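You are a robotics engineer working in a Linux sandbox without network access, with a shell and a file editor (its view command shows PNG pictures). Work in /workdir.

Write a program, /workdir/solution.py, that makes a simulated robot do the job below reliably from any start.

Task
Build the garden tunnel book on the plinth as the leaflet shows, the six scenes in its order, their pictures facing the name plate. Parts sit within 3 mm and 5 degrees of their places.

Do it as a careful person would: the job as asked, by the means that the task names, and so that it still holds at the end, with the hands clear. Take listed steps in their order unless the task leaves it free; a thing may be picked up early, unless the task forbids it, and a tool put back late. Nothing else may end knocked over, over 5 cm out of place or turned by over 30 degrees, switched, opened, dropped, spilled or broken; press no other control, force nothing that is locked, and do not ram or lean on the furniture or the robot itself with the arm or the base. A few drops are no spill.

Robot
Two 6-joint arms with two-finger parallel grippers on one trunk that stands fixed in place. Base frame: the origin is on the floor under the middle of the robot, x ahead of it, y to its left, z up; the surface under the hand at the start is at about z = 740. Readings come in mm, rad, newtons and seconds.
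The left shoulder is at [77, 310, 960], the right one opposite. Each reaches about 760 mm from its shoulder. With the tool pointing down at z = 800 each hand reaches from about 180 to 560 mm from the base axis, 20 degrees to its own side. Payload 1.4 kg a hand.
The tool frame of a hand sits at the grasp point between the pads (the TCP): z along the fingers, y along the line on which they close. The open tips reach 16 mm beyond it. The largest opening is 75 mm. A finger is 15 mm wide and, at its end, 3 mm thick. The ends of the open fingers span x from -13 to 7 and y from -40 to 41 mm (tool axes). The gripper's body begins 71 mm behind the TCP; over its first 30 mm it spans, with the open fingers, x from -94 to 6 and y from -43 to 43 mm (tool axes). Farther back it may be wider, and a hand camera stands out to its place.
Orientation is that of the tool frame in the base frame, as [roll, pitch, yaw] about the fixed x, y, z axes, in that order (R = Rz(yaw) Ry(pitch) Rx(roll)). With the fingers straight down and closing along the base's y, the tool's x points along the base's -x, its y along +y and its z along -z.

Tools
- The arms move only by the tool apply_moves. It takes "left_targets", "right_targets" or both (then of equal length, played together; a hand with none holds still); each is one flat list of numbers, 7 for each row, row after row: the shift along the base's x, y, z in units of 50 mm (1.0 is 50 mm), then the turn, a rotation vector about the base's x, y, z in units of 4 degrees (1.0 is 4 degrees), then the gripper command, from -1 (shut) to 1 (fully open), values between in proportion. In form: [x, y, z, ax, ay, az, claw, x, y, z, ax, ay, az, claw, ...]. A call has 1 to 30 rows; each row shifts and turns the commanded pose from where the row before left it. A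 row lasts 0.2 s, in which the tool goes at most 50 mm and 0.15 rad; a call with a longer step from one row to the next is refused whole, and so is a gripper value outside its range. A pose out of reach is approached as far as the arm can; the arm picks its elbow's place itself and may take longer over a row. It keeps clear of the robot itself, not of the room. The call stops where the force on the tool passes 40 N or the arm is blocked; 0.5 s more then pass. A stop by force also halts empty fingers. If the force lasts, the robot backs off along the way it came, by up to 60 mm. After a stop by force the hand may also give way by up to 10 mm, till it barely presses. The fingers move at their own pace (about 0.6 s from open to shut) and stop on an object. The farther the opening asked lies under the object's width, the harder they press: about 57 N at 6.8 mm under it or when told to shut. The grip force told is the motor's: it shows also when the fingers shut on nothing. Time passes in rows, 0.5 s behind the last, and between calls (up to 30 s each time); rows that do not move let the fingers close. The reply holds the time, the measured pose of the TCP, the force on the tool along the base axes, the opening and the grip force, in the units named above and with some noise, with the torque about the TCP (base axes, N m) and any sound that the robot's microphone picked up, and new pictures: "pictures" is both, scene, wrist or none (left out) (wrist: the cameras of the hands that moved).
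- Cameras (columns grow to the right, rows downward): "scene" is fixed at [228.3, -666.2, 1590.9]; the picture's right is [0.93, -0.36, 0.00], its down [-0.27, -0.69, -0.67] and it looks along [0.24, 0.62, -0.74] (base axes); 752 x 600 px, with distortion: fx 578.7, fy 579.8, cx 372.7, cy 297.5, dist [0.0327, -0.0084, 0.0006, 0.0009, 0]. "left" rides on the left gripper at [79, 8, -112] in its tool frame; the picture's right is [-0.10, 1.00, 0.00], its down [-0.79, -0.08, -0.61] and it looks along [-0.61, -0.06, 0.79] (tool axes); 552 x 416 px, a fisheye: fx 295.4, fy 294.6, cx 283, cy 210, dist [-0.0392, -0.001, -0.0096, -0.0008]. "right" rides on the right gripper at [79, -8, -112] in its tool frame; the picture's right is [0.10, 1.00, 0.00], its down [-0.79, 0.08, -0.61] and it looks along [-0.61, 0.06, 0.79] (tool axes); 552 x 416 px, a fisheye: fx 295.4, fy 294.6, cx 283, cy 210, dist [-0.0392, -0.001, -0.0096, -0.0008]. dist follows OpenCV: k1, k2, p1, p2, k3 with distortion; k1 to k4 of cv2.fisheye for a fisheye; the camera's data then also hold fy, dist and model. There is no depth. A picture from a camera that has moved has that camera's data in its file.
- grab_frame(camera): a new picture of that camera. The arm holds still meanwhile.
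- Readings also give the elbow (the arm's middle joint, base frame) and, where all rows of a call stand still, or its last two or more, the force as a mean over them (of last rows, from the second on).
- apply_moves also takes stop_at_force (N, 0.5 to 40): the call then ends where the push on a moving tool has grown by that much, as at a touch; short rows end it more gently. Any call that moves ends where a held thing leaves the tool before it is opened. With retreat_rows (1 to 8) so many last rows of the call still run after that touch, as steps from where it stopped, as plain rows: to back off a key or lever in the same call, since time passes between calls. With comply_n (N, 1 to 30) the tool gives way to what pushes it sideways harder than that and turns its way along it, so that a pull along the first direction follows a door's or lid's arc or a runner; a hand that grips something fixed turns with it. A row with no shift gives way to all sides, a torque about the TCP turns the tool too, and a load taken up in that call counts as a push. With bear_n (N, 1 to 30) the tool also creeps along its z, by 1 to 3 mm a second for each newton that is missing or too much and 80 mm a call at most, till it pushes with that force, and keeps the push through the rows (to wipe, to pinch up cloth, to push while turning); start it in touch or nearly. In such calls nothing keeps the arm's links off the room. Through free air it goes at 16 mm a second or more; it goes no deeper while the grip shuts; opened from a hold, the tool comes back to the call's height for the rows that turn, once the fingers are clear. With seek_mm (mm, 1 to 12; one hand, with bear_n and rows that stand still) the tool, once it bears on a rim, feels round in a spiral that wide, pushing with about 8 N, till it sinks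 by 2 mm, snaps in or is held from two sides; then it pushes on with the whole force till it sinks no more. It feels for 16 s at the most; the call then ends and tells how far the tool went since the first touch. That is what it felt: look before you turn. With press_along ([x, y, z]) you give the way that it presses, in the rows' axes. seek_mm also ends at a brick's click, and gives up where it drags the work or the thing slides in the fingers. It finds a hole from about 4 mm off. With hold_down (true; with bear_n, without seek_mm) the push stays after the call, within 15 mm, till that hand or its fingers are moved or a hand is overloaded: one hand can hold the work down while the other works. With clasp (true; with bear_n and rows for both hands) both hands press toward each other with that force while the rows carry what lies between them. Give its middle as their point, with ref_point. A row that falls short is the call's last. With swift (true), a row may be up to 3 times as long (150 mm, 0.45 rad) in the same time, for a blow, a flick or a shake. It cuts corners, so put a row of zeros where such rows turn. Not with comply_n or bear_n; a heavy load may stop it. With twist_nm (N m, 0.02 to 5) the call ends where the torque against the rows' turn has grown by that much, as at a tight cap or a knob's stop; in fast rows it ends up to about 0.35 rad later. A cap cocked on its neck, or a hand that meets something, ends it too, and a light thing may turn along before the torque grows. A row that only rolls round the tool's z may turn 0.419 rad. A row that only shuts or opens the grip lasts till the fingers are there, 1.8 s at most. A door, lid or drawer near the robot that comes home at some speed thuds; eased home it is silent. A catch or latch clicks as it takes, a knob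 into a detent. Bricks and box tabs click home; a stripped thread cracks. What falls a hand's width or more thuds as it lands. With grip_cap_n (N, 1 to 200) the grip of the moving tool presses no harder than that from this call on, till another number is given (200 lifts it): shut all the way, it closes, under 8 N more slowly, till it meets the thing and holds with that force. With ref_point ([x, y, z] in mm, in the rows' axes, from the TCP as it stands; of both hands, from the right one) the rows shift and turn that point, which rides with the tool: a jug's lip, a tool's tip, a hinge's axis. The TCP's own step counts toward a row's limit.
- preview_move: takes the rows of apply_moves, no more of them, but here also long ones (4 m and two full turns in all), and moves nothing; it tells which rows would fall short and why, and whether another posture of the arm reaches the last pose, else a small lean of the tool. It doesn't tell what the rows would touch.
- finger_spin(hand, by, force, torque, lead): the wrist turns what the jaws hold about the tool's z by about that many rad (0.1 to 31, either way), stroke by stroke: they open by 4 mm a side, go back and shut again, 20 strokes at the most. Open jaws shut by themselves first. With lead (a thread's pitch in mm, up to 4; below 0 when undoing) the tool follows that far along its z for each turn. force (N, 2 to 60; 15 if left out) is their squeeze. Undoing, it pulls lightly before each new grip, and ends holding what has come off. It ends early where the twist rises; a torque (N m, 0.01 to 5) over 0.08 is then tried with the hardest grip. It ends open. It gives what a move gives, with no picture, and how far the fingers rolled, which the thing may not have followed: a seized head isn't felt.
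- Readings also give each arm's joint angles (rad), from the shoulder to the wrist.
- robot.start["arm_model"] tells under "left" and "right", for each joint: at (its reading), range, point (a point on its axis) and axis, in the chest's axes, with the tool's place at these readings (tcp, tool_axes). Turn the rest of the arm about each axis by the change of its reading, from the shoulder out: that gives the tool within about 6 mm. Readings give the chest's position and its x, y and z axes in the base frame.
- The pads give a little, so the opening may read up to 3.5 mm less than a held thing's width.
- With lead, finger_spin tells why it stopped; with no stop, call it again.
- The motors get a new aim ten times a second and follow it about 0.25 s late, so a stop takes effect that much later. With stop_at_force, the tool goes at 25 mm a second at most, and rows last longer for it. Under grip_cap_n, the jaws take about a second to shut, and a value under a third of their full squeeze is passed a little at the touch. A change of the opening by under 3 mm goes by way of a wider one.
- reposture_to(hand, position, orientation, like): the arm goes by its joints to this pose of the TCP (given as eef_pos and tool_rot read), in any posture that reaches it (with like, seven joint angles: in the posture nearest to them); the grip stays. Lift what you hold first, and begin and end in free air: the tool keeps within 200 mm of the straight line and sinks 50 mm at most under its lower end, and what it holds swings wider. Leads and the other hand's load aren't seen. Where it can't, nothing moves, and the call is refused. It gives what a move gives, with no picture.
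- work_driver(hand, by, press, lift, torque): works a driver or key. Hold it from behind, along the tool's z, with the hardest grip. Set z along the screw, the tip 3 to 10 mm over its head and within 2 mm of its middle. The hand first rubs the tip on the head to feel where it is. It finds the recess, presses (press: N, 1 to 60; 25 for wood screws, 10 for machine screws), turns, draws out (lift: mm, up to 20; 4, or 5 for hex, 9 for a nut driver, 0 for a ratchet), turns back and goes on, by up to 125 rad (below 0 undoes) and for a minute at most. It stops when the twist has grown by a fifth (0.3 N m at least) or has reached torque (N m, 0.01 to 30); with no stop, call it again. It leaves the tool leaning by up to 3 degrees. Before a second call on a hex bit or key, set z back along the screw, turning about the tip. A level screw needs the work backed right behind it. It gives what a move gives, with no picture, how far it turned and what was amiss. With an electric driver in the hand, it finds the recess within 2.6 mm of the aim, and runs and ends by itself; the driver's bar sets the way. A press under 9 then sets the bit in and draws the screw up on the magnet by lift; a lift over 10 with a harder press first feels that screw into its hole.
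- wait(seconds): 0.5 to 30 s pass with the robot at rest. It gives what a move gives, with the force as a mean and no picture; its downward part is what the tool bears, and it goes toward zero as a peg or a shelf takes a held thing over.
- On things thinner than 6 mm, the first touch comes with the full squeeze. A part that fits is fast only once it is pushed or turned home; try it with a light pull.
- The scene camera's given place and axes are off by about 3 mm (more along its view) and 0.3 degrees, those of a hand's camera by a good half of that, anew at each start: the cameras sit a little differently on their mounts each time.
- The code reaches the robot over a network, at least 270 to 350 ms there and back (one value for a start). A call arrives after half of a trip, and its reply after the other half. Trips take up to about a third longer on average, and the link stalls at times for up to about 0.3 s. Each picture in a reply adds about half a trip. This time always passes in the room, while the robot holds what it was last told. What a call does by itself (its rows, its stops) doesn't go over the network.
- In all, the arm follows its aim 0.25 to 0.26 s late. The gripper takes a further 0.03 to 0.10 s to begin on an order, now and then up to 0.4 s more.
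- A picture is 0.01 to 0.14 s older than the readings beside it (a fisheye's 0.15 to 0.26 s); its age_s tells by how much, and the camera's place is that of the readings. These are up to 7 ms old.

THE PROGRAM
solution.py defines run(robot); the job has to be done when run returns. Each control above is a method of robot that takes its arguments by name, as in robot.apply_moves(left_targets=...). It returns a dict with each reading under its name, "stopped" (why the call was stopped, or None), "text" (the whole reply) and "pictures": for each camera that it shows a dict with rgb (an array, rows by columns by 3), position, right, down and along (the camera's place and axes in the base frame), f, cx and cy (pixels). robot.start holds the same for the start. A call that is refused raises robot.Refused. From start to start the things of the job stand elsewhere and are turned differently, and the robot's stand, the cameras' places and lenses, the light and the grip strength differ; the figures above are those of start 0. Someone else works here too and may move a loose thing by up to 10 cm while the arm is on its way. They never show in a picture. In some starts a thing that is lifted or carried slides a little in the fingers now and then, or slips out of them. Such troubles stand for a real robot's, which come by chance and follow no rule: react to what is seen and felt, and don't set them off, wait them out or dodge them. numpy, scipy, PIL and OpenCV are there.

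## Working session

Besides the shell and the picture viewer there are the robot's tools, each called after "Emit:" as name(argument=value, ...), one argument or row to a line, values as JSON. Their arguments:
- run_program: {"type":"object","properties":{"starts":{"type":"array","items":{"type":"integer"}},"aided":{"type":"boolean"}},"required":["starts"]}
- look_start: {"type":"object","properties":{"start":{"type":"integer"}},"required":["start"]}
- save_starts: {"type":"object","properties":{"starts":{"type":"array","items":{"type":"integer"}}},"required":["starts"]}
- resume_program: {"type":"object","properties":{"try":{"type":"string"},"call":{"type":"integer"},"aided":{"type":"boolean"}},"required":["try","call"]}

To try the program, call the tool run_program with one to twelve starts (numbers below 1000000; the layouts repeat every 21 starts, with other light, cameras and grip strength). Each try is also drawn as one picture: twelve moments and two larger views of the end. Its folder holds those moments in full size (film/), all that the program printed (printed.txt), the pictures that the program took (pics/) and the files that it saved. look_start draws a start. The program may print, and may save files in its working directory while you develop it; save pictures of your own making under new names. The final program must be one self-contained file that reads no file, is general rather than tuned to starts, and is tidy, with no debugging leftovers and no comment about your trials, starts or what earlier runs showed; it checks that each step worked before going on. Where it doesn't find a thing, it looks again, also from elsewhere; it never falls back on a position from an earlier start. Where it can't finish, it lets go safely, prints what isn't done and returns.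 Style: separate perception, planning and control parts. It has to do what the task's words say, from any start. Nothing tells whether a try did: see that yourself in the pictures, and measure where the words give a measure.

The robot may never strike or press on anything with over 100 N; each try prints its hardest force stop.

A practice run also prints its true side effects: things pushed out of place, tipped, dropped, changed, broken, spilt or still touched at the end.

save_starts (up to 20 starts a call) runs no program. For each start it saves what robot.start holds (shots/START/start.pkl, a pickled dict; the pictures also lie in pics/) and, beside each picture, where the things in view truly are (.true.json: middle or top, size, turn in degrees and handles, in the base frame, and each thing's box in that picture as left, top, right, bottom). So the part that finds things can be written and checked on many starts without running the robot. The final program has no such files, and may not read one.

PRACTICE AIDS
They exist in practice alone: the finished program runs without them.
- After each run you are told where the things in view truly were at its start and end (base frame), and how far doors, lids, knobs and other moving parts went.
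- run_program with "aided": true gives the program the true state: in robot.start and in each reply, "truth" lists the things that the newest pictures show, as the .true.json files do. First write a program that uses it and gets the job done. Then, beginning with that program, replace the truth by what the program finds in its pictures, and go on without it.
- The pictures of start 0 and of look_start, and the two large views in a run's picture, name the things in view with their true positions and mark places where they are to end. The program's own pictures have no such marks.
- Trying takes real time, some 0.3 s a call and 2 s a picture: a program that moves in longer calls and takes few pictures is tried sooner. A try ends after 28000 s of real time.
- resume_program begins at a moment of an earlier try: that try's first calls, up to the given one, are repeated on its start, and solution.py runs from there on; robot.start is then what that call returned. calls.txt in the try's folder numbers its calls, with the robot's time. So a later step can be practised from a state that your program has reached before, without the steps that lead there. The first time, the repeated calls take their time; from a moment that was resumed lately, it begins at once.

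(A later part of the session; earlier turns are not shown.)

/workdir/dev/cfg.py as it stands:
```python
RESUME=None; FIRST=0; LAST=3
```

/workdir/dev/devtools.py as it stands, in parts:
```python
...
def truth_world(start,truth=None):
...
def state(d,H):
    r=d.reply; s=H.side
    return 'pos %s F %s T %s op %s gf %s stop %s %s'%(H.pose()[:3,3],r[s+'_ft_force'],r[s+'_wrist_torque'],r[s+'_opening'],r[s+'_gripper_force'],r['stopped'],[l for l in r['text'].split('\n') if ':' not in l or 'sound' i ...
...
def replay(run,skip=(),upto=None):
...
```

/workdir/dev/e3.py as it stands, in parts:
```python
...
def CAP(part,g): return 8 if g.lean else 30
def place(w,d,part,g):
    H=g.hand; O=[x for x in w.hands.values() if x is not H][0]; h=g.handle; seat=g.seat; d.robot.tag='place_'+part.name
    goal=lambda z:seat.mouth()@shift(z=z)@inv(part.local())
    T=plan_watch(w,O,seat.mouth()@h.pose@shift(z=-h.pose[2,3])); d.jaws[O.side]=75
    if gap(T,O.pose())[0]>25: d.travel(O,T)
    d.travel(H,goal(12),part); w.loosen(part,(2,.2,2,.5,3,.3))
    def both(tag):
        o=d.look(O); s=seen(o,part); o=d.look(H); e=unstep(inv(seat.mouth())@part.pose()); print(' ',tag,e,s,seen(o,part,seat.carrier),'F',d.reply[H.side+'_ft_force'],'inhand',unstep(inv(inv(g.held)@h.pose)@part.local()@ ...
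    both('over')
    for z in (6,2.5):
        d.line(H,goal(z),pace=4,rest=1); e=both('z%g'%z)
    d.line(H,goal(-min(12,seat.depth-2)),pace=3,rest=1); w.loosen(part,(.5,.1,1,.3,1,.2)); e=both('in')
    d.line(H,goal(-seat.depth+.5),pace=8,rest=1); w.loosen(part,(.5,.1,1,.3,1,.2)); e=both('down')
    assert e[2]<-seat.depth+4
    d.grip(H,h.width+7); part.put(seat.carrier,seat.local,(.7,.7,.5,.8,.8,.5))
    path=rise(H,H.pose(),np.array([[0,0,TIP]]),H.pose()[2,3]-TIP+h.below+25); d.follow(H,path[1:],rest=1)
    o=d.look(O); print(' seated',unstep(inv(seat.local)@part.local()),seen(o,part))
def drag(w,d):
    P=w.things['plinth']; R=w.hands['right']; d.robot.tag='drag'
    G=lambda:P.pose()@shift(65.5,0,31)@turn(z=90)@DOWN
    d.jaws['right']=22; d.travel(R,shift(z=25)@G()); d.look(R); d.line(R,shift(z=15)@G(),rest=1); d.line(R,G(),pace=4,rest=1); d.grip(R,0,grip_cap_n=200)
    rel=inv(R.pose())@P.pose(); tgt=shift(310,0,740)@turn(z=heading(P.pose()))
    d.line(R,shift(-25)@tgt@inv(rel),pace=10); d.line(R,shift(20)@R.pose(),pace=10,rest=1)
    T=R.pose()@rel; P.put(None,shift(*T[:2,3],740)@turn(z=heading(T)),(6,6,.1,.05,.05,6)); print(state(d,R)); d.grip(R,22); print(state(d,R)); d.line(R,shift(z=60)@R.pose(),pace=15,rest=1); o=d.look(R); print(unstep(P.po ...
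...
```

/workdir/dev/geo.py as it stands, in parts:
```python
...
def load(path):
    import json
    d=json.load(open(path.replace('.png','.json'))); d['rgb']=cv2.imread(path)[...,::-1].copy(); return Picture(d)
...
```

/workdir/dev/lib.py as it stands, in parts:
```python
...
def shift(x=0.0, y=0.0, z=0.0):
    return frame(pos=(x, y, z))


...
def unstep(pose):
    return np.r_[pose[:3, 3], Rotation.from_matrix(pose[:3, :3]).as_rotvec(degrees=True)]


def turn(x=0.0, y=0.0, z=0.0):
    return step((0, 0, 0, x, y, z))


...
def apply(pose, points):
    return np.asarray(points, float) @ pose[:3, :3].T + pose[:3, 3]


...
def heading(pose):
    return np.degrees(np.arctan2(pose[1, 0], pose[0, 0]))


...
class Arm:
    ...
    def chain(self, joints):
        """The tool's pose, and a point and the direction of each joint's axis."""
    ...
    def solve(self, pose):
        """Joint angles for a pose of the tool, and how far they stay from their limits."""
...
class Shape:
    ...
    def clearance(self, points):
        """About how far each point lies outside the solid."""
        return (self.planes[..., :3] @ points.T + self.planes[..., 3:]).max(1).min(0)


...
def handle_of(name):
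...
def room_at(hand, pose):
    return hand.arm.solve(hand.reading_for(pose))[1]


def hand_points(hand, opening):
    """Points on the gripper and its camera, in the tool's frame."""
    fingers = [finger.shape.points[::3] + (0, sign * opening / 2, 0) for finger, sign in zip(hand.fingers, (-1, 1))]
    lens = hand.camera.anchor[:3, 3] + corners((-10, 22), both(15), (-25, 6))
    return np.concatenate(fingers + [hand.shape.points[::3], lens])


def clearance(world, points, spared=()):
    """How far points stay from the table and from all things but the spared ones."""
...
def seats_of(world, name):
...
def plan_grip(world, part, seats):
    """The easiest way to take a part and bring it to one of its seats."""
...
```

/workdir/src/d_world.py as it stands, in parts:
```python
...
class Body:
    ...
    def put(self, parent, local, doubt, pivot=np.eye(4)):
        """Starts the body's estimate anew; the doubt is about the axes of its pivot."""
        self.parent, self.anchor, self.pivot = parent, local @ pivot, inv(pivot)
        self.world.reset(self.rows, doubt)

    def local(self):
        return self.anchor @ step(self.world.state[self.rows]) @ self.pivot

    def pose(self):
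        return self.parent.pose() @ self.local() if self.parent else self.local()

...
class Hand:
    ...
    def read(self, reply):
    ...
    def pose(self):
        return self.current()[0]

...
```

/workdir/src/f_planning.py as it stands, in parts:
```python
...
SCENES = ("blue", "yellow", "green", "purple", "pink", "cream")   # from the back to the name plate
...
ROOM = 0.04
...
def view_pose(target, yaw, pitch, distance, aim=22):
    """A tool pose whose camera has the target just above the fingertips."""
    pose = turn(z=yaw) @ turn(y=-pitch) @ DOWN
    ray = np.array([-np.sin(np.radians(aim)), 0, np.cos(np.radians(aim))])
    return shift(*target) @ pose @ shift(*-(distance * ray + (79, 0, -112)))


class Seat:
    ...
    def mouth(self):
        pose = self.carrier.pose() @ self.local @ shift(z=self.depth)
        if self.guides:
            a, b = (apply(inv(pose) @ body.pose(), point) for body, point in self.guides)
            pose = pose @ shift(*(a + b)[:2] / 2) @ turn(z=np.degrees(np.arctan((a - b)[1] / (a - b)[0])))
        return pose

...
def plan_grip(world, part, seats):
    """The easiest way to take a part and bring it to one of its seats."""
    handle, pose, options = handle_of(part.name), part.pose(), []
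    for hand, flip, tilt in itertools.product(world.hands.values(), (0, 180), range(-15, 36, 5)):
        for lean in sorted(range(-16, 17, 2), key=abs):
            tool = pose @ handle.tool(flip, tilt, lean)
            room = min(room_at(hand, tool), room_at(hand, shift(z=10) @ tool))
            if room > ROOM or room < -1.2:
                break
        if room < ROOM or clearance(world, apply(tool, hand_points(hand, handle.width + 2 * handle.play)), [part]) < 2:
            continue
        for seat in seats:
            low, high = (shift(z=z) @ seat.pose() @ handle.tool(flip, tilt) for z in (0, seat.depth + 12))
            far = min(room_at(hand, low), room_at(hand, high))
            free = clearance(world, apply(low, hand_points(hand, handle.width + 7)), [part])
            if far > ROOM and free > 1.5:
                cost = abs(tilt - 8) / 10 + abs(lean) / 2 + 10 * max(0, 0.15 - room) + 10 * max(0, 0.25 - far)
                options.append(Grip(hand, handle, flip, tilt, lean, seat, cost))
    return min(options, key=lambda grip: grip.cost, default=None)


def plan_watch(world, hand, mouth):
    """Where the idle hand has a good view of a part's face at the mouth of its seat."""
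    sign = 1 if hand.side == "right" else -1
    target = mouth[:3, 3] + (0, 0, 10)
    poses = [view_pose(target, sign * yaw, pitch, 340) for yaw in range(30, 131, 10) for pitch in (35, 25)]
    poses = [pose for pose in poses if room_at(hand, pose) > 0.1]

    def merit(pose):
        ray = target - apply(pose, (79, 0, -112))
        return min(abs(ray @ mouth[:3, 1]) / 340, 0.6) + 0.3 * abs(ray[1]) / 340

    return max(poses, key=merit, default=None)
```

```bash
cd /workdir; cat dev/devtools.py dev/D.py dev/build.py dev/t1.py dev/mont.py dev/zoom.py; python dev/tab.py; ls runs; ls runs/007_start10 runs/007_start10/pics | head -50
```

```text
import pickle, time, sys
np.set_printoptions(precision=2,suppress=True,linewidth=200)
def tpose(t,dz):
    return shift(*t['centre'])@turn(z=t['yaw'])@shift(z=-dz)
NAMES={'plinth':'weighted plinth','lboard':'board for walls and scenes','rboard':'board for roof and scenes','roof':'pergola roof','crest':'gold crest','blue':'blue sky scene','yellow':'yellow cottage scene','green':'green fence scene','purple':'purple vine scene','pink':'pink blossom scene','cream':'cream arch scene'}
def truth_world(start,truth=None):
    w=World(start); T={t['name']:t for t in truth or start['truth']}
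    flat=lambda n:shift(*T[NAMES[n]]['centre'][:2],TABLE)@turn(z=T[NAMES[n]]['yaw'])
    for n,f in (('plinth',plinth_pieces),('lboard',lboard_pieces),('rboard',rboard_pieces)):
        w.add(n,f()).put(None,flat(n),(.5,.5,.1,.05,.05,.5))
    t=T[NAMES['roof']]; w.add('roof',roof_pieces()).put(None,tpose(t,11),(2,2,3,5,5,1))
    L,R=w.things['lboard'],w.things['rboard']
    for n,x in (('wall1',-50),('wall2',-105)): w.add(n,wall_pieces()).put(L,shift(x,0,9),(2,1,.5,.3,1,.5))
    for n,b,x,y in (('green',L,70,-66),('yellow',L,70,-22),('pink',L,70,22),('blue',L,70,66),('purple',R,-72,-43),('cream',R,-72,23)):
        w.add(n,scene_pieces(n)).put(b,shift(x,y,9),(1.5,1.5,.5,4,.3,1))
    w.add('crest',crest_pieces()).put(R,shift(58,66,9),(1.5,1.5,.5,2,.3,1))
    return w
def draw(pic,outl,s=3,crop=False):
    im=cv2.resize(np.clip(pic.rgb[...,::-1],0,255).astype(np.uint8),None,fx=s,fy=s,interpolation=cv2.INTER_CUBIC); A=[]
    for o in outl:
        P=o.pixels+o.normals*o.expected[:,None]; A.append(P)
        for p,h in zip(P,o.hits): cv2.circle(im,(int((p[0]+.5)*s*8-4),int((p[1]+.5)*s*8-4)),7,(0,255,0) if h else (0,0,255),-1,cv2.LINE_AA,3)
    if crop and A:
        A=np.concatenate(A); a=np.maximum((A.min(0)-12)*s,0).astype(int); b=((A.max(0)+12)*s).astype(int); im=im[a[1]:b[1],a[0]:b[0]]
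    return im
def rectify(pic,cam,T,xs,zs,res=8,plane='xz',off=0):
    u,v=np.meshgrid(np.arange(xs[0],xs[1],1/res),np.arange(zs[1],zs[0],-1/res)); o=0*u+off
    P=np.stack({'xz':[u,o,v],'xy':[u,v,o],'yz':[o,u,v]}[plane],-1); uv=pic.project(apply(inv(cam)@T,P)).astype(np.float32)
    im=cv2.remap(np.clip(pic.rgb[...,::-1],0,255).astype(np.uint8),uv[...,0],uv[...,1],cv2.INTER_CUBIC)
    for x in range(int(np.ceil(xs[0]/10))*10,int(xs[1])+1,10):
        X=int((x-xs[0])*res); cv2.putText(im,str(x),(X-10,12),0,.4,(0,255,255),1)
        for z in range(int(np.ceil(zs[0]/10))*10,int(zs[1])+1,10):
            Z=int((zs[1]-z)*res); cv2.circle(im,(X,Z),1,(0,255,255),-1); cv2.putText(im,str(z),(0,Z+4),0,.4,(0,255,255),1)
    return im
def render(w,pic,cam):
    h,ww=pic.rgb.shape[:2]; uv=np.stack(np.meshgrid(np.arange(ww),np.arange(h)),-1).reshape(-1,2); S=w.solids()
    return np.concatenate([cast(S,cam,pic.rays(uv[i:i+20000]))[1] for i in range(0,len(uv),20000)]).reshape(h,ww,3)[...,::-1].astype(np.uint8)
class Rec:
    """robot wrapper that logs all calls"""
    def __init__(s,robot,n=0): s.r=robot; s.start=robot.start; s.Refused=robot.Refused; s.log=[('start',robot.start)]; s.last=robot.start; s.tag=''; s.n=n; s.truth=robot.start.get('truth'); s.t0=time.time()
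    def __getattr__(s,k):
        def f(**kw):
            r=getattr(s.r,k)(**kw); s.n+=1
            if 'left_opening' in r: s.last=r
            s.log.append((s.tag,dict(s.last,pictures=r.get('pictures'),truth=r.get('truth'),call=k,kw=kw,n=s.n)))
            return r
        return f
    def save(s): pickle.dump(s.log,open('log.pkl','wb')); print('calls',s.n,'robot time',s.last['time_s'],'real',round(time.time()-s.t0))
def state(d,H):
    r=d.reply; s=H.side
    return 'pos %s F %s T %s op %s gf %s stop %s %s'%(H.pose()[:3,3],r[s+'_ft_force'],r[s+'_wrist_torque'],r[s+'_opening'],r[s+'_gripper_force'],r['stopped'],[l for l in r['text'].split('\n') if ':' not in l or 'sound' in l.lower() or 'reach' in l])
def scores(o): return ' '.join('%s %d/%.2f'%(b.name,len(v.index),v.score) for b,v in o.items())
def lookpose(target,yaw,pitch,dist,roll=0,el=25):
    R=turn(z=yaw)@turn(y=-pitch)@turn(x=roll)@DOWN
    ray=apply(R,[-np.sin(np.radians(el)),0,np.cos(np.radians(el))])
    return frame(R[:3,:3],np.array(target)-dist*ray-apply(R,[79,0,-112]))
def room(H,T): return H.arm.solve(H.reading_for(T))[1]
def checkpoint(name,rec,w,d):
    pickle.dump(dict(n=rec.n,state=w.state,spread=w.spread,jaws=d.jaws,things={k:(getattr(b.parent,'name',getattr(b.parent,'side',None)),b.anchor,b.pivot) for k,b in w.things.items()},start=rec.start0 if 'start0' in rec.__dict__ else rec.start),open(name+'.ck','wb')); print('checkpoint',name,'call',rec.n)
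def restore(path,robot):
    c=pickle.load(open(path,'rb')); w=truth_world(c['start']); rec=Rec(robot,c['n']); rec.start0=c['start']; d=Driver(rec,w); d.take(robot.start); d.jaws=c['jaws']
    w.state,w.spread=c['state'],c['spread']
    for k,(p,a,pv) in c['things'].items(): w.things[k].pivot=pv; w.things[k].parent=w.things.get(p) or w.hands.get(p); w.things[k].anchor=a
    return rec,w,d
def hold(w,H,b,doubt=(1,.5,1,.5,1,.5)):
    b.put(H,inv(H.pose())@b.pose(),doubt)
def replay(run,skip=(),upto=None):
    L=pickle.load(open(run+'/log.pkl','rb')); w=truth_world(L[0][1]); V=[]
    for i,(tag,r) in enumerate(L[:upto]):
        if 'left_opening' in r: last=r
        for h in SIDES:
            if h in (r.get('pictures') or {}):
                for H in w.hands.values(): H.read(last)
                H=w.hands[h]; pic=Picture(r['pictures'][h]); o=w.observe(H,pic,w.placed())
                V.append(dict(i=i,tag=tag,side=h,pic=pic,cam=H.camera.pose(),tool=H.pose(),op=H.opening,mask=w.mask(H,pic),poses={b.name:b.pose() for b in w.placed()},sc={b.name:(len(v.index),v.score) for b,v in o.items()}))
    return w,V
import inspect
def defaults(fn): return {k:float(v.default) for k,v in inspect.signature(fn).parameters.items() if v.default is not inspect._empty}
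class Fixed:
    def __init__(s,shape,T,name=''): s.shape,s.T,s.name=shape,T,name
    def pose(s): return s.T
def refine(fn,names,free,w,V,par=None,iters=4,sd=(.5,.5,.5,.4,.4,.4),arg=lambda n:(),limit=(2.5,1.6,1,.7,.6,.6),prior=.03):
    par=dict(defaults(fn),**(par or {})); shapes={n:b.shape for n,b in w.things.items()}; X={}
    for it in range(iters):
        H=np.eye(len(free))*prior; g=np.zeros(len(free)); sc=[]; dP={}; out=[]
        for n in names:
            sh=shapes[n]=Shape(fn(*arg(n),**par)); tg=np.array(sh.tags)
            def pts(p):
                Vx=[np.array(v,float) for _,v in fn(*arg(n),**p)]
                return np.array([Vx[ip][a]*(1-t)+Vx[ip][b]*t for ip,a,b,t in sh.tags])
            p0=pts(par); dP[n]=np.stack([(pts(dict(par,**{k:par[k]+.01}))-p0)/.01 for k in free],-1)
        for iv,v in enumerate(V):
            solids=[(shapes.get(n) or v['shapes'][n],T) for n,T in v['poses'].items()]
            for n in names:
                if n not in v['poses'] or np.linalg.norm(v['poses'][n][:3,3]-v['cam'][:3,3])>380: continue
                x=X.get((iv,n),np.zeros(6)); M=shift(*shapes[n].middle)
                b=Fixed(shapes[n],v['poses'][n]@M@step(x)@inv(M),n); S=[(sh,b.T if T is v['poses'][n] else T) for sh,T in solids]
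                o=Outline(b,v['pic'],v['cam'],S,v['mask'])
                if len(o.index)<20: continue
                o.search(v['cam'],np.eye(6)*100,limit[it]); dx=np.zeros(6); Pi=np.diag(1/np.square(sd))
                for k in range(4):
                    A,p=o.match(dx); dx=np.linalg.solve(A+Pi,p-Pi@x)
                X[iv,n]=x+dx; sc.append((o.score,len(o.index))); out.append((v,o))
                if o.score<.25: continue
                r=o.found-o.slopes@dx; wt=o.good*o.share/(1+(r/o.width)**2)**2/(2*o.width)**2
                Jd=np.einsum('nc,nck->nk',o.slopes[:,:3],dP[n][o.index]); Jc=o.slopes; Hc=np.linalg.inv((Jc.T*wt)@Jc+Pi); C=(Jc.T*wt)@Jd
                H+=(Jd.T*wt)@Jd-C.T@Hc@C; g+=(Jd.T*wt)@r
        d=np.linalg.solve(H,g)
        for k,x in zip(free,d): par[k]+=x
        sc=np.array(sc)
    print(fn.__name__,'score %.3f'%(sc[:,0]@sc[:,1]/sc[:,1].sum()),', '.join('%s=%.2f(%.2f)'%(k,par[k],s) for k,s in zip(free,np.sqrt(np.diag(np.linalg.inv(H))))))
    return par,out
def showfit(out,path,n=6,cols=3,s=4):
    from mont import mont
    out=sorted(out,key=lambda x:-x[1].share.sum())[:2*n:2]
    mont([draw(v['pic'],[o],s,True) for v,o in out],path,cols,1)
exec(open('/workdir/dev/lib.py').read()); exec(open('/workdir/dev/devtools.py').read())
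from mont import mont
from zoom import zoom
"""build.py [experiment.py]: concatenates src into dev/lib.py and solution.py"""
import sys,glob,re
src=''.join(open(f).read() for f in sorted(glob.glob('/workdir/src/[a-z]_*.py')))
open('/workdir/dev/lib.py','w').write(src)
if len(sys.argv)>1:
    if sys.argv[1]=='final': out=''.join(l for l in src.splitlines(True) if not l.rstrip().endswith('# DEV'))
    else: out=src+'\n\n'+'\n\n'.join(open(f).read() for f in sys.argv[1:])
    open('/workdir/solution.py','w').write(out)
from D import *
L=pickle.load(open(sys.argv[1]+'/log.pkl','rb')); w=truth_world(L[0][1]); ims=[]
for i,(tag,r) in enumerate(L):
    if 'left_opening' in r: last=r
    for h in SIDES:
        if h in (r.get('pictures') or {}):
            for H in w.hands.values(): H.read(last)
            H=w.hands[h]; pic=Picture(r['pictures'][h]); t=time.time(); c0=H.camera.pose()
            o=w.observe(H,pic,w.placed()); d=unstep(inv(c0@shift(z=150))@H.camera.pose()@shift(z=150))
            print(i,tag,'%.1fs'%(time.time()-t),d,' '.join('%s %d/%.2f'%(b.name[:3],len(v.index),v.score) for b,v in o.items()))
            ims.append(draw(pic,o.values(),1.7))
for b in w.placed(): print(b.name,unstep(b.local()))
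for H in w.hands.values(): print(w.state[H.rows],w.state[H.foot.rows],w.state[H.camera.rows])
mont([ims[int(k)] for k in sys.argv[2:]],'/workdir/dev/v/a.png',2,1)
import cv2,sys,numpy as np
def mont(files,out,cols=2,scale=2,rot=False,crop=None):
    ims=[]
    for f in files:
        im=cv2.imread(f) if isinstance(f,str) else f
        if crop: im=im[crop[1]:crop[3],crop[0]:crop[2]]
        if rot: im=im[::-1,::-1]
        im=cv2.resize(im,None,fx=scale,fy=scale,interpolation=cv2.INTER_CUBIC)
        if isinstance(f,str): cv2.putText(im,f.split('/')[-1],(5,18),0,0.6,(0,255,255),1)
        ims.append(im)
    H=max(i.shape[0] for i in ims);W=max(i.shape[1] for i in ims)
    ims=[np.pad(i,((0,H-i.shape[0]),(0,W-i.shape[1]),(0,0))) for i in ims]
    while len(ims)%cols: ims.append(np.zeros_like(ims[0]))
    cv2.imwrite(out,np.vstack([np.hstack(ims[i:i+cols]) for i in range(0,len(ims),cols)]))
if __name__=='__main__':
    mont(sys.argv[4:],sys.argv[1],int(sys.argv[2]),float(sys.argv[3]))
import cv2,sys,numpy as np
def zoom(f,x0,y0,x1,y1,s,gamma=1.0,grid=10):
    im=cv2.imread(f) if isinstance(f,str) else f
    c=im[y0:y1,x0:x1].astype(np.float32)/255
    c=(np.clip(c,0,1)**gamma*255).astype(np.uint8)
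    c=cv2.resize(c,None,fx=s,fy=s,interpolation=cv2.INTER_CUBIC)
    for x in range((x0//grid+1)*grid,x1,grid):
        X=int((x-x0+.5)*s); cv2.line(c,(X,0),(X,8),(0,255,255),1); 
        if x%(2*grid)==0: cv2.putText(c,str(x),(X-14,22),0,0.45,(0,255,255),1)
        for y in range((y0//grid+1)*grid,y1,grid): cv2.circle(c,(X,int((y-y0+.5)*s)),1,(0,255,255),-1)
    for y in range((y0//grid+1)*grid,y1,grid):
        Y=int((y-y0+.5)*s); cv2.line(c,(0,Y),(8,Y),(0,255,255),1)
        if y%(2*grid)==0: cv2.putText(c,str(y),(10,Y+5),0,0.45,(0,255,255),1)
    return c
if __name__=='__main__':
    a=sys.argv
    cv2.imwrite(a[1],zoom(a[2],*map(int,a[3:8]),float(a[8]) if len(a)>8 else 1))
0 P [371.0, -4.0, 753.0]   120 t0 R [468.0, -382.0, 760.0]   116 t8 BL [535.0, 278.0, 751.0]   -90 t0 BR [542.0, -274.0, 750.0]   -77 t0 cam [ 228. -666. 1591.] 578.7 radial 295.4 fisheye (416, 552, 3) [0.0, -0.0, 959.9]
1 P [354.0, 89.0, 753.0]  -104 t0 R [457.0, -283.0, 760.0]  -147 t0 BL [539.0, 388.0, 751.0]   -92 t0 BR [533.0, -168.0, 750.0]   -92 t0 cam [  -6. -475. 1631.] 548.3 radial 295.4 fisheye (416, 552, 3) [-0.1, -0.1, 959.9]
2 P [589.0, -8.0, 753.0]   -92 t0 R [371.0, -25.0, 751.0]    37 t0 BL [530.0, 230.0, 751.0]   -90 t0 BR [530.0, -320.0, 750.0]   -90 t0 cam [ 251. -722. 1580.] 711.9 radial 295.4 fisheye (416, 552, 3) [-0.0, 0.1, 960.0]
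3 P [546.0, -30.0, 753.0]    95 t0 R [512.0, -375.0, 760.0]    83 t0 BL [528.0, 264.0, 751.0]   -95 t0 BR [530.0, -270.0, 750.0]   -90 t0 cam [-2.000e+00  1.020e+02  2.154e+03] 800.4 radial 295.4 fisheye (416, 552, 3) [0.0, 0.1, 960.3]
4 P [455.0, 12.0, 753.0]   131 t0 R [462.0, -389.0, 760.0]  -146 t0 BL [542.0, 274.0, 751.0]   -94 t0 BR [536.0, -273.0, 750.0]   -82 t0 cam [ 227. -532. 1697.] 571.1 radial 295.4 fisheye (416, 552, 3) [-0.0, -0.0, 959.9]
5 P [456.0, 110.0, 753.0]  -162 t0 R [433.0, -275.0, 758.0]    35 t5 BL [529.0, 359.0, 751.0]   -94 t0 BR [555.0, -181.0, 750.0]   -88 t0 cam [ 202. -634. 1594.] 541.9 radial 295.4 fisheye (416, 552, 3) [0.1, 0.0, 959.9]
6 P [493.0, 85.0, 753.0]    -9 t0 R [455.0, -338.0, 760.0]   -57 t0 BL [525.0, 326.0, 751.0]   -90 t0 BR [542.0, -206.0, 750.0]   -87 t0 cam [ -786. -1177.  2303.] 800.4 radial 295.4 fisheye (416, 552, 3) [0.0, -0.1, 960.0]
7 P [371.0, 36.0, 753.0]    -5 t0 R [515.0, -296.0, 760.0]    66 t0 BL [524.0, 297.0, 751.0]   -90 t0 BR [535.0, -205.0, 750.0]   -79 t0 cam [ 150.  -92. 1828.] 581.3 radial 295.4 fisheye (416, 552, 3) [-0.2, 0.0, 959.9]
8 P [430.0, 38.0, 753.0]     7 t0 R [432.0, -308.0, 757.0]  -104 t5 BL [530.0, 316.0, 751.0]  -105 t0 BR [559.0, -213.0, 750.0]   -92 t0 cam [ -219. -1675.  2190.] 800.4 radial 295.4 fisheye (416, 552, 3) [0.2, -0.0, 959.9]
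9 P [414.0, 75.0, 753.0]   -31 t0 R [505.0, -369.0, 759.0]  -102 t6 BL [545.0, 323.0, 751.0]   -94 t0 BR [531.0, -216.0, 750.0]   -75 t0 cam [ 132.  548. 1662.] 585.1 radial 295.4 fisheye (416, 552, 3) [-0.1, 0.1, 960.1]
10 P [428.0, 11.0, 753.0]   -93 t0 R [393.0, -217.0, 756.0]   -84 t5 BL [537.0, 279.0, 751.0]   -89 t0 BR [530.0, -270.0, 750.0]   -90 t0 cam [  24.   -8. 1494.] 287.3 radial 295.4 fisheye (416, 552, 3) [0.1, 0.2, 959.9]
11 P [513.0, 73.0, 753.0]    79 t0 R [431.0, -133.0, 757.0]    91 t5 BL [537.0, 318.0, 751.0]   -91 t0 BR [550.0, -214.0, 750.0]   -97 t0 cam [ 255.  190. 1852.] 782.7 radial 295.4 fisheye (416, 552, 3) [0.0, 0.0, 959.8]
12 P [487.0, 52.0, 753.0]    15 t0 R [428.0, -313.0, 757.0]   179 t5 BL [543.0, 325.0, 751.0]   -91 t0 BR [551.0, -232.0, 750.0]   -85 t0 cam [ 136.   38. 1822.] 552.0 radial 295.4 fisheye (416, 552, 3) [0.1, -0.1, 959.9]
13 P [354.0, 28.0, 753.0]   129 t0 R [468.0, -357.0, 760.0]  -150 t0 BL [522.0, 337.0, 751.0]   -96 t0 BR [539.0, -234.0, 750.0]   -83 t0 cam [ 124.  485. 1689.] 744.0 radial 295.4 fisheye (416, 552, 3) [0.2, -0.0, 960.0]
14 P [497.0, 103.0, 753.0]    43 t0 R [495.0, -281.0, 760.0]   112 t0 BL [524.0, 380.0, 751.0]   -89 t0 BR [532.0, -170.0, 750.0]   -84 t0 cam [ -335. -1456.  1223.] 800.4 radial 295.4 fisheye (416, 552, 3) [-0.0, 0.0, 960.1]
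15 P [350.0, 97.0, 753.0]   113 t0 R [471.0, -263.0, 760.0]  -168 t0 BL [527.0, 387.0, 751.0]  -104 t0 BR [552.0, -167.0, 750.0]   -84 t0 cam [ 232.  105. 1854.] 543.8 radial 295.4 fisheye (416, 552, 3) [0.1, -0.0, 959.9]
16 P [387.0, -35.0, 753.0]   120 t0 R [418.0, -384.0, 758.0]  -148 t5 BL [533.0, 219.0, 751.0]   -93 t0 BR [537.0, -308.0, 750.0]   -92 t0 cam [ 105. -564. 1640.] 522.3 radial 295.4 fisheye (416, 552, 3) [-0.0, 0.1, 960.0]
17 P [427.0, -78.0, 753.0]   155 t0 R [421.0, -357.0, 757.0]   -83 t6 BL [534.0, 234.0, 751.0]  -110 t0 BR [539.0, -322.0, 750.0]   -86 t0 cam [  77.  382. 1706.] 573.6 radial 295.4 fisheye (416, 552, 3) [-0.0, -0.1, 960.0]
18 P [491.0, -69.0, 753.0]    10 t0 R [471.0, -445.0, 760.0]   140 t0 BL [545.0, 232.0, 751.0]   -98 t0 BR [558.0, -316.0, 750.0]   -89 t0 cam [ 266. -851. 1426.] 587.5 radial 295.4 fisheye (416, 552, 3) [0.1, 0.0, 959.8]
19 P [425.0, 47.0, 753.0]    93 t0 R [450.0, -340.0, 760.0]  -104 t0 BL [534.0, 338.0, 751.0]   -88 t0 BR [539.0, -236.0, 750.0]   -93 t0 cam [-231. -814. 2227.] 800.4 radial 295.4 fisheye (416, 552, 3) [0.0, 0.0, 960.0]
20 P [334.0, -34.0, 753.0]   -81 t0 R [398.0, -228.0, 757.0]    68 t4 BL [537.0, 208.0, 751.0]   -95 t0 BR [541.0, -305.0, 750.0]   -88 t0 cam [   8.  -10. 1789.] 800.4 radial 295.4 fisheye (416, 552, 3) [0.1, -0.0, 960.0]
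21 P [371.0, -4.0, 753.0]   120 t0 R [468.0, -382.0, 760.0]   116 t8 BL [535.0, 278.0, 751.0]   -90 t0 BR [542.0, -274.0, 750.0]   -77 t0 cam [  46. -527. 1637.] 792.3 radial 295.4 fisheye (416, 552, 3) [0.1, 0.1, 960.1]
22 P [354.0, 89.0, 753.0]  -104 t0 R [457.0, -283.0, 760.0]  -147 t0 BL [539.0, 388.0, 751.0]   -92 t0 BR [533.0, -168.0, 750.0]   -92 t0 cam [ 186.  620. 1648.] 694.0 radial 295.4 fisheye (416, 552, 3) [-0.1, 0.1, 960.0]
23 P [589.0, -8.0, 753.0]   -92 t0 R [371.0, -25.0, 751.0]    37 t0 BL [530.0, 230.0, 751.0]   -90 t0 BR [530.0, -320.0, 750.0]   -90 t0 cam [ -83. -708. 1918.] 782.3 radial 295.4 fisheye (416, 552, 3) [-0.0, -0.0, 960.1]
24 P [546.0, -31.0, 753.0]    95 t0 R [512.0, -375.0, 760.0]    83 t0 BL [528.0, 264.0, 751.0]   -95 t0 BR [530.0, -270.0, 750.0]   -90 t0 cam [ 267. -769. 1504.] 620.4 radial 295.4 fisheye (416, 552, 3) [-0.1, -0.1, 959.9]
25 P [455.0, 12.0, 753.0]   131 t0 R [462.0, -389.0, 760.0]  -146 t0 BL [542.0, 274.0, 751.0]   -94 t0 BR [536.0, -273.0, 750.0]   -82 t0 cam [ -76. -947. 2249.] 800.4 radial 295.4 fisheye (416, 552, 3) [0.0, -0.0, 959.8]
26 P [456.0, 110.0, 753.0]  -162 t0 R [433.0, -275.0, 758.0]    35 t5 BL [530.0, 359.0, 751.0]   -94 t0 BR [555.0, -181.0, 750.0]   -88 t0 cam [ 247.  300. 1810.] 672.0 radial 295.4 fisheye (416, 552, 3) [-0.1, 0.1, 960.0]
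27 P [493.0, 85.0, 753.0]    -9 t0 R [455.0, -338.0, 760.0]   -57 t0 BL [525.0, 326.0, 751.0]   -90 t0 BR [542.0, -206.0, 750.0]   -87 t0 cam [ 119.  543. 1651.] 572.5 radial 295.4 fisheye (416, 552, 3) [-0.1, 0.0, 960.1]
28 P [371.0, 36.0, 753.0]    -5 t0 R [515.0, -296.0, 760.0]    66 t0 BL [524.0, 297.0, 751.0]   -90 t0 BR [535.0, -205.0, 750.0]   -79 t0 cam [ 133. -208. 1798.] 692.7 radial 295.4 fisheye (416, 552, 3) [-0.2, 0.1, 960.0]
29 P [430.0, 38.0, 753.0]     7 t0 R [432.0, -308.0, 757.0]  -104 t5 BL [530.0, 316.0, 751.0]  -105 t0 BR [559.0, -213.0, 750.0]   -92 t0 cam [-418. -858. 2053.] 800.4 radial 295.4 fisheye (416, 552, 3) [0.2, -0.1, 960.1]
30 P [414.0, 76.0, 753.0]   -31 t0 R [506.0, -369.0, 759.0]  -102 t6 BL [544.0, 323.0, 751.0]   -94 t0 BR [531.0, -216.0, 750.0]   -75 t0 cam [-519. -916. 1995.] 800.4 radial 295.4 fisheye (416, 552, 3) [0.0, 0.1, 959.9]
31 P [428.0, 11.0, 753.0]   -93 t0 R [393.0, -217.0, 756.0]   -84 t5 BL [537.0, 279.0, 751.0]   -89 t0 BR [530.0, -270.0, 750.0]   -90 t0 cam [  60. -422. 1705.] 512.6 radial 295.4 fisheye (416, 552, 3) [-0.0, 0.0, 960.0]
32 P [513.0, 73.0, 753.0]    80 t0 R [431.0, -133.0, 757.0]    91 t5 BL [537.0, 318.0, 751.0]   -91 t0 BR [550.0, -214.0, 750.0]   -97 t0 cam [ 146.  -74. 1828.] 601.3 radial 295.4 fisheye (416, 552, 3) [0.0, -0.2, 959.9]
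33 P [487.0, 52.0, 753.0]    15 t0 R [428.0, -313.0, 757.0]   179 t5 BL [543.0, 325.0, 751.0]   -91 t0 BR [551.0, -232.0, 750.0]   -85 t0 cam [ 118. -606. 1585.] 530.9 radial 295.4 fisheye (416, 552, 3) [-0.0, -0.1, 959.9]
34 P [354.0, 28.0, 753.0]   129 t0 R [468.0, -357.0, 760.0]  -150 t0 BL [522.0, 337.0, 751.0]   -96 t0 BR [539.0, -234.0, 750.0]   -83 t0 cam [  57. -421. 1693.] 504.0 radial 295.4 fisheye (416, 552, 3) [0.1, -0.2, 960.1]
35 P [497.0, 103.0, 753.0]    43 t0 R [495.0, -281.0, 760.0]   112 t0 BL [524.0, 380.0, 751.0]   -89 t0 BR [532.0, -170.0, 750.0]   -84 t0 cam [ 118. -454. 1677.] 692.2 radial 295.4 fisheye (416, 552, 3) [0.0, -0.1, 959.9]
36 P [350.0, 97.0, 753.0]   113 t0 R [471.0, -263.0, 760.0]  -168 t0 BL [527.0, 387.0, 751.0]  -104 t0 BR [552.0, -167.0, 750.0]   -84 t0 cam [ 117. -161. 1805.] 505.1 radial 295.4 fisheye (416, 552, 3) [0.1, 0.2, 960.1]
37 P [387.0, -35.0, 753.0]   120 t0 R [418.0, -384.0, 758.0]  -148 t5 BL [533.0, 219.0, 751.0]   -93 t0 BR [537.0, -308.0, 750.0]   -92 t0 cam [  -7. -882. 1802.] 800.4 radial 295.4 fisheye (416, 552, 3) [-0.1, 0.1, 959.9]
38 P [427.0, -78.0, 753.0]   155 t0 R [421.0, -357.0, 757.0]   -83 t6 BL [534.0, 234.0, 751.0]  -110 t0 BR [539.0, -322.0, 750.0]   -86 t0 cam [  95.  425. 1656.] 563.3 radial 295.4 fisheye (416, 552, 3) [-0.2, 0.0, 959.9]
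39 P [491.0, -69.0, 753.0]    10 t0 R [471.0, -445.0, 760.0]   140 t0 BL [545.0, 232.0, 751.0]   -98 t0 BR [558.0, -316.0, 750.0]   -89 t0 cam [  12.  352. 1676.] 671.2 radial 295.4 fisheye (416, 552, 3) [0.0, 0.1, 960.1]
002_start1
004_start10
005_start7
006_start10
007_start10
runs/007_start10:
calls.txt
film
film.png
log.pkl
pics
printed.txt
rim.ck
solution.py

runs/007_start10/pics:
000_left.json
000_left.png
000_right.json
000_right.png
000_scene.json
000_scene.png
003_right.json
003_right.png
005_right.json
005_right.png
008_right.json
008_right.png
010_right.json
010_right.png
014_right.json
014_right.png
016_right.json
016_right.png
019_right.json
019_right.png
021_right.json
021_right.png
024_right.json
024_right.png
027_right.json
027_right.png
030_right.json
030_right.png
036_left.json
036_left.png
039_left.json
039_left.png
041_left.json
041_left.png
044_left.json
044_left.png
```

View /workdir/start0/pics/000_scene.png

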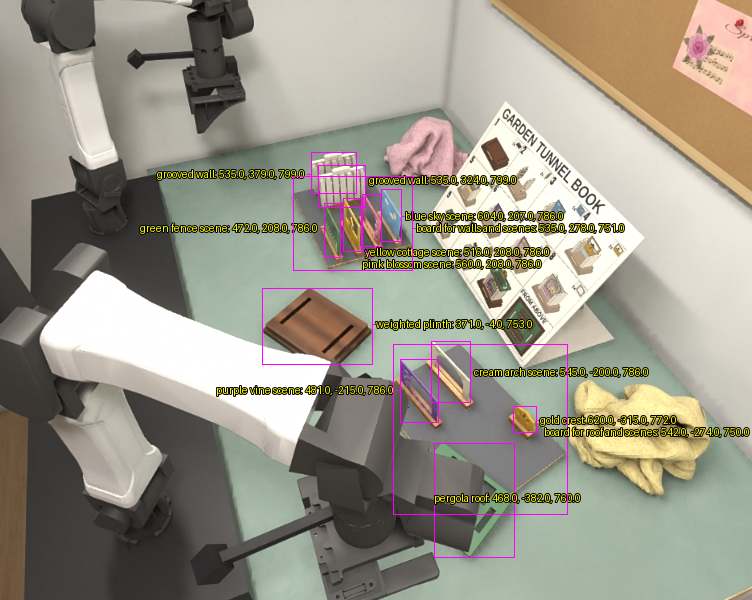

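```bash
cd /workdir/dev; cat > t5.py <<'E'
from D import *
w,V=replay('/workdir/runs/006_start10',upto=26); Th=w.things
pickle.dump(dict(n=0,state=w.state,spread=w.spread),open('/workdir/dev/cal10.pkl','wb'))
Th['plinth'].put(None,shift(310,0,740)@turn(z=-93),np.ones(6))
g=plan_grip(w,Th['wall1'],seats_of(w,'wall1')); print(unstep(g.seat.local)); Th['wall1'].put(g.seat.carrier,g.seat.local,np.ones(6))
part=Th['wall2']; seats=seats_of(w,'wall2'); handle=handle_of('wall2'); hand=w.hands['left']; pose=part.pose(); print(unstep(pose))
for flip in (0,180):
  for tilt in range(-15,36,5):
    tool=pose@handle.tool(flip,tilt,0); seat=seats[0]
    low,high=(shift(z=z)@seat.pose()@handle.tool(flip,tilt) for z in (0,seat.depth+12))
    print(flip,tilt,'%.2f %.2f'%(room_at(hand,tool),clearance(w,apply(tool,hand_points(hand,31)),[part])),'%.2f %.2f'%(room_at(hand,low),room_at(hand,high)),hand.arm.solve(low)[0])
print(hand.arm.range)
E
python t5.py
```

```text
[-53.   0.  12.   0.   0.   0.]
[535.02 383.95 748.73  -0.07   0.21 -89.25]
0 -15 -0.98 79.00 0.09 0.08 [ 1.14  0.53  1.82  0.68  1.8  -2.06]
0 -10 -0.67 79.55 0.06 0.06 [ 1.11  0.54  1.75  0.76  1.72 -2.09]
0 -5 -0.35 80.11 0.03 0.03 [ 1.08  0.57  1.68  0.84  1.65 -2.12]
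0 0 -0.03 80.68 -0.00 -0.00 [ 1.04  0.6   1.61  0.93  1.57 -2.15]
0 5 0.29 80.22 -0.04 -0.04 [ 1.01  0.64  1.53  1.02  1.5  -2.19]
0 10 0.56 79.72 -0.08 -0.08 [ 0.98  0.69  1.44  1.12  1.43 -2.22]
0 15 0.73 79.23 -0.12 -0.12 [ 0.95  0.75  1.34  1.22  1.37 -2.26]
0 20 0.90 78.75 -0.16 -0.16 [ 0.92  0.82  1.23  1.33  1.31 -2.3 ]
0 25 1.06 78.29 -0.21 -0.21 [ 0.89  0.89  1.11  1.44  1.25 -2.35]
0 30 1.22 77.84 -0.26 -0.26 [ 0.87  0.98  0.97  1.57  1.2  -2.4 ]
0 35 1.23 77.42 -0.31 -0.31 [ 0.84  1.09  0.79  1.72  1.15 -2.45]
180 -15 -0.97 79.04 0.16 0.07 [0.81 1.08 0.83 1.42 1.39 0.74]
180 -10 -0.97 79.59 0.28 0.19 [0.83 0.98 0.99 1.3  1.45 0.77]
180 -5 -0.98 80.15 0.38 0.30 [0.85 0.89 1.12 1.19 1.51 0.8 ]
180 0 -0.98 80.68 0.48 0.40 [0.88 0.82 1.24 1.09 1.57 0.83]
180 5 -0.99 80.18 0.58 0.49 [0.9  0.75 1.34 0.99 1.64 0.85]
180 10 -1.00 79.68 0.67 0.58 [0.93 0.69 1.44 0.9  1.7  0.87]
180 15 -1.00 79.20 0.75 0.66 [0.96 0.64 1.53 0.81 1.78 0.89]
180 20 -1.01 78.72 0.83 0.74 [0.99 0.59 1.61 0.73 1.85 0.91]
180 25 -1.02 78.25 0.92 0.83 [1.02 0.56 1.69 0.64 1.93 0.93]
180 30 -1.03 77.81 1.00 0.91 [1.06 0.52 1.76 0.56 2.01 0.94]
180 35 -1.04 77.39 1.02 0.99 [1.09 0.5  1.83 0.47 2.09 0.95]
[[-2.58  3.02]
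 [-1.54  2.06]
 [ 0.03  3.05]
 [-1.54  1.54]
 [ 0.03  3.11]
 [-2.06  2.06]]
```

```bash
cd /workdir; python - <<'E'
s=open('src/f_planning.py').read()
i=s.index('def plan_watch')
s=s[:i]+'''def arm_balls(hand, pose):
    """Centres and radii of balls that cover a hand and its forearm."""
    joints = hand.arm.chain(hand.arm.solve(pose)[0])[1]
    own = apply(pose, [(-10, 0, -15), (-45, 0, -85), (-45, 0, -150), (25, 0, -135), (85, 0, -122)])
    return np.r_[own, np.linspace(joints[2], joints[3], 5), joints[4:5]], np.r_[40, 65, 45, 25, 25, [50] * 6]


def arms_apart(hand, pose, other, other_pose):
    (a, a_radii), (b, b_radii) = arm_balls(hand, pose), arm_balls(other, other_pose)
    return (np.linalg.norm(a[:, None] - b, axis=2) - a_radii[:, None] - b_radii).min()


def plan_watch(world, hand, target, facing, worker, tools):
    """Where the idle hand has a good view of a face while the other hand takes these poses."""
    sign, options = 1 if hand.side == "right" else -1, []
    for yaw, pitch, distance in itertools.product(range(10, 131, 15), (45, 35, 25), (280, 310, 340, 380)):
        pose = view_pose(target, sign * yaw, pitch, distance)
        ray = (target - apply(pose, (79, 0, -112))) / distance
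        options.append((min(abs(ray @ facing), 0.7) - distance / 500, len(options), pose))
    for _, _, pose in sorted(options, reverse=True):
        if (room_at(hand, pose) > 0.1 and min(arms_apart(hand, pose, worker, tool) for tool in tools) > 45
                and clearance(world, apply(pose, hand_points(hand, 75))) > 30):
            return pose
    return None
'''
open('src/f_planning.py','w').write(s)
s=open('dev/e3.py').read()
s=s.replace("T=plan_watch(w,O,seat.mouth()@h.pose@shift(z=-h.pose[2,3])); d.jaws[O.side]=75","T=watch(w,O,g); d.jaws[O.side]=75")
s=s.replace("def place(","def watch(w,O,g):\n    M=g.seat.mouth(); return plan_watch(w,O,M[:3,3]+(0,0,10),M[:3,:3]@g.handle.pose[:3,1],g.hand,[M@shift(z=z)@g.held for z in (-g.seat.depth,40)])\ndef place(")
s=s.replace("tgt=shift(310,0,740)@turn(z=heading(P.pose()))","tgt=shift(320,0,740)@turn(z=-49)")
open('dev/e3.py','w').write(s)
E
python dev/build.py; cat > dev/t4.py <<'E'
from D import *
exec(open('/workdir/dev/e3.py').read())
L=pickle.load(open('/workdir/runs/006_start10/log.pkl','rb')); w=truth_world(L[0][1]); c=pickle.load(open('/workdir/dev/cal10.pkl','rb')); w.state,w.spread=c['state'],c['spread']; Th=w.things
Th['plinth'].put(None,shift(320,0,740)@turn(z=float(sys.argv[1])),np.ones(6))
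for n in ['wall1','wall2',*SCENES,'roof','crest']:
    t=time.time(); g=plan_grip(w,Th[n],seats_of(w,n)); 
    if not g: print(n,None); continue
    O=[x for x in w.hands.values() if x is not g.hand][0]; h=g.handle; T=watch(w,O,g)
    print(n,g.hand.side,g.flip,g.tilt,g.lean,round(g.cost,1),'%.1fs'%(time.time()-t),None if T is None else (T[:3,3],round(heading(T)),np.linalg.norm(apply(T,(79,0,-112))-g.seat.mouth()[:3,3]).round(),np.degrees(np.arccos(-T[2,2])).round())); Th[n].put(g.seat.carrier,g.seat.local,np.ones(6))
E
cd dev; python t4.py -49; python t4.py 131
```

```text
wall1 left 0 10 0 0.2 1.0s (array([ 360.42, -121.25,  885.51]), -65, np.float64(344.0), np.float64(45.0))
wall2 left 0 10 0 0.2 0.8s (array([ 385.67, -215.21,  885.51]), -80, np.float64(344.0), np.float64(45.0))
blue None
yellow left 0 10 0 0.2 0.3s (array([222.98, -80.86, 949.79]), -140, np.float64(314.0), np.float64(45.0))
green left 0 10 0 0.2 0.4s (array([210.9 , -91.36, 949.79]), -140, np.float64(314.0), np.float64(45.0))
purple right 180 10 0 0.2 0.4s (array([344.86, 169.96, 961.51]), 80, np.float64(344.0), np.float64(45.0))
pink left 0 15 2 1.8 0.5s (array([ 215.68, -138.86,  949.79]), -125, np.float64(314.0), np.float64(45.0))
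cream right 0 10 0 0.2 0.4s (array([365.  , 135.  , 961.51]), 65, np.float64(344.0), np.float64(45.0))
roof right 0 10 0 0.2 0.6s (array([350.89, 175.21, 971.51]), 80, np.float64(344.0), np.float64(45.0))
crest right 180 10 -6 3.2 0.6s (array([350.89, 175.21, 983.51]), 80, np.float64(344.0), np.float64(45.0))
wall1 left 0 10 0 0.2 0.9s (array([ 385.67, -215.21,  885.51]), -80, np.float64(344.0), np.float64(45.0))
wall2 left 0 10 0 0.2 0.8s (array([ 360.42, -121.25,  885.51]), -65, np.float64(344.0), np.float64(45.0))
blue left 180 0 -10 7.2 0.6s (array([168.99, -47.55, 938.07]), -170, np.float64(284.0), np.float64(45.0))
yellow left 180 10 0 0.2 0.3s (array([ 186.75, -112.36,  949.79]), -140, np.float64(314.0), np.float64(45.0))
green left 180 10 0 0.2 0.4s (array([ 198.83, -101.86,  949.79]), -140, np.float64(314.0), np.float64(45.0))
purple right 0 10 0 0.5 0.4s (array([356.93, 180.46, 961.51]), 80, np.float64(344.0), np.float64(45.0))
pink left 180 5 -2 1.3 0.5s (array([222.98, -80.86, 949.79]), -140, np.float64(314.0), np.float64(45.0))
cream right 0 10 0 1.5 0.3s (array([381.08, 201.45, 961.51]), 80, np.float64(344.0), np.float64(45.0))
roof right 0 10 0 0.2 0.7s (array([350.89, 175.21, 971.51]), 80, np.float64(344.0), np.float64(45.0))
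crest right 0 10 6 3.2 0.6s (array([350.89, 175.21, 983.51]), 80, np.float64(344.0), np.float64(45.0))
```

```bash
cd /workdir/dev; cat > t5.py <<'E'
from D import *
L=pickle.load(open('/workdir/runs/006_start10/log.pkl','rb')); w=truth_world(L[0][1]); c=pickle.load(open('/workdir/dev/cal10.pkl','rb')); w.state,w.spread=c['state'],c['spread']; Th=w.things
part=Th['blue']; handle=handle_of('blue'); hand=w.hands['left']; pose=part.pose(); print(unstep(pose),unstep(part.local()),w.state[hand.rows])
for flip in (0,180):
  for tilt in range(-15,36,10):
    print(flip,tilt,np.array([room_at(hand,pose@handle.tool(flip,tilt,l*(1 if flip==0 else -1))) for l in range(0,22,3)]),np.array([hand.arm.solve(pose@handle.tool(flip,tilt,l*(1 if flip==0 else -1)))[1] for l in range(0,22,3)]))
E
python t5.py
```

```text
[603.47 209.78 748.58  -3.13   2.99 -89.3 ] [69.77 65.68  8.46 -3.89 -0.01 -0.11] [ 0.36 -0.29  0.01  1.42  0.15 -4.33 -0.07  0.04  0.   -0.06  0.04  0.02  0.4   0.01  0.35 -0.24 -0.71 -0.2 ]
0 -15 [-1.09 -0.89 -0.7  -0.51 -0.32 -0.14  0.04  0.22] [-1.18 -0.98 -0.79 -0.6  -0.41 -0.22 -0.04  0.14]
0 -5 [-0.92 -0.71 -0.5  -0.3  -0.1   0.09  0.28  0.46] [-1.01 -0.8  -0.59 -0.39 -0.19  0.01  0.2   0.38]
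0 5 [-0.77 -0.56 -0.34 -0.14  0.07  0.27  0.46  0.65] [-0.86 -0.64 -0.43 -0.22 -0.02  0.19  0.38  0.57]
0 15 [-0.65 -0.43 -0.22 -0.01  0.19  0.39  0.59  0.75] [-0.74 -0.52 -0.3  -0.09  0.11  0.32  0.51  0.67]
0 25 [-0.56 -0.34 -0.13  0.07  0.28  0.47  0.66  0.69] [-0.64 -0.43 -0.22 -0.01  0.2   0.4   0.59  0.62]
0 35 [-0.5  -0.29 -0.09  0.11  0.31  0.5   0.63  0.63] [-0.58 -0.37 -0.17  0.03  0.23  0.42  0.56  0.56]
180 -15 [-0.48 -0.29 -0.09  0.1   0.29  0.4   0.4   0.4 ] [-0.57 -0.37 -0.17  0.02  0.21  0.39  0.48  0.48]
180 -5 [-0.55 -0.34 -0.13  0.07  0.26  0.35  0.35  0.35] [-0.63 -0.42 -0.22 -0.01  0.18  0.38  0.42  0.42]
180 5 [-0.64 -0.43 -0.22 -0.01  0.19  0.28  0.28  0.28] [-0.73 -0.52 -0.3  -0.09  0.11  0.31  0.36  0.36]
180 15 [-0.77 -0.56 -0.35 -0.14  0.07  0.22  0.21  0.21] [-0.87 -0.65 -0.43 -0.22 -0.01  0.19  0.29  0.29]
180 25 [-0.94 -0.73 -0.52 -0.31 -0.11  0.09  0.13  0.13] [-1.03 -0.82 -0.61 -0.4  -0.19  0.01  0.2   0.2 ]
180 35 [-1.13 -0.93 -0.74 -0.54 -0.35 -0.16  0.03  0.02] [-1.23 -1.03 -0.83 -0.63 -0.43 -0.24 -0.05  0.1 ]
```

```bash
cd /workdir; python - <<'E'
s=open('src/f_planning.py').read()
old=s[s.index("        for lean in sorted(range(-16"):s.index("        if room < ROOM or clearance")]
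new='''        way = max((-1, 1), key=lambda sign: hand.arm.solve(pose @ handle.tool(flip, tilt, 5 * sign))[1])
        for lean in range(0, 21 * way, way):
            tool = pose @ handle.tool(flip, tilt, lean)
            room = min(room_at(hand, tool), room_at(hand, shift(z=10) @ tool))
            if room > ROOM or room < -1.2:
                break
'''
s=s.replace(old,new)
open('src/f_planning.py','w').write(s)
E
python dev/build.py dev/e3.py dev/cfg.py; cd dev; python t4.py -49
```

```text
wall1 left 0 10 0 0.2 0.9s (array([ 360.42, -121.25,  885.51]), -65, np.float64(344.0), np.float64(45.0))
wall2 left 0 10 0 0.2 1.0s (array([ 385.67, -215.21,  885.51]), -80, np.float64(344.0), np.float64(45.0))
blue left 0 10 12 6.7 1.1s (array([235.05, -70.37, 949.79]), -140, np.float64(314.0), np.float64(45.0))
yellow left 0 10 0 0.2 0.3s (array([222.98, -80.86, 949.79]), -140, np.float64(314.0), np.float64(45.0))
green left 0 10 0 0.2 0.5s (array([210.9 , -91.36, 949.79]), -140, np.float64(314.0), np.float64(45.0))
purple right 180 10 0 0.2 0.6s (array([344.86, 169.96, 961.51]), 80, np.float64(344.0), np.float64(45.0))
pink left 0 10 2 1.8 0.6s (array([ 186.75, -112.36,  949.79]), -140, np.float64(314.0), np.float64(45.0))
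cream right 0 10 0 0.2 0.3s (array([365.  , 135.  , 961.51]), 65, np.float64(344.0), np.float64(45.0))
roof right 0 10 0 0.2 1.0s (array([350.89, 175.21, 971.51]), 80, np.float64(344.0), np.float64(45.0))
crest right 180 10 -5 3.2 0.7s (array([350.89, 175.21, 983.51]), 80, np.float64(344.0), np.float64(45.0))
```

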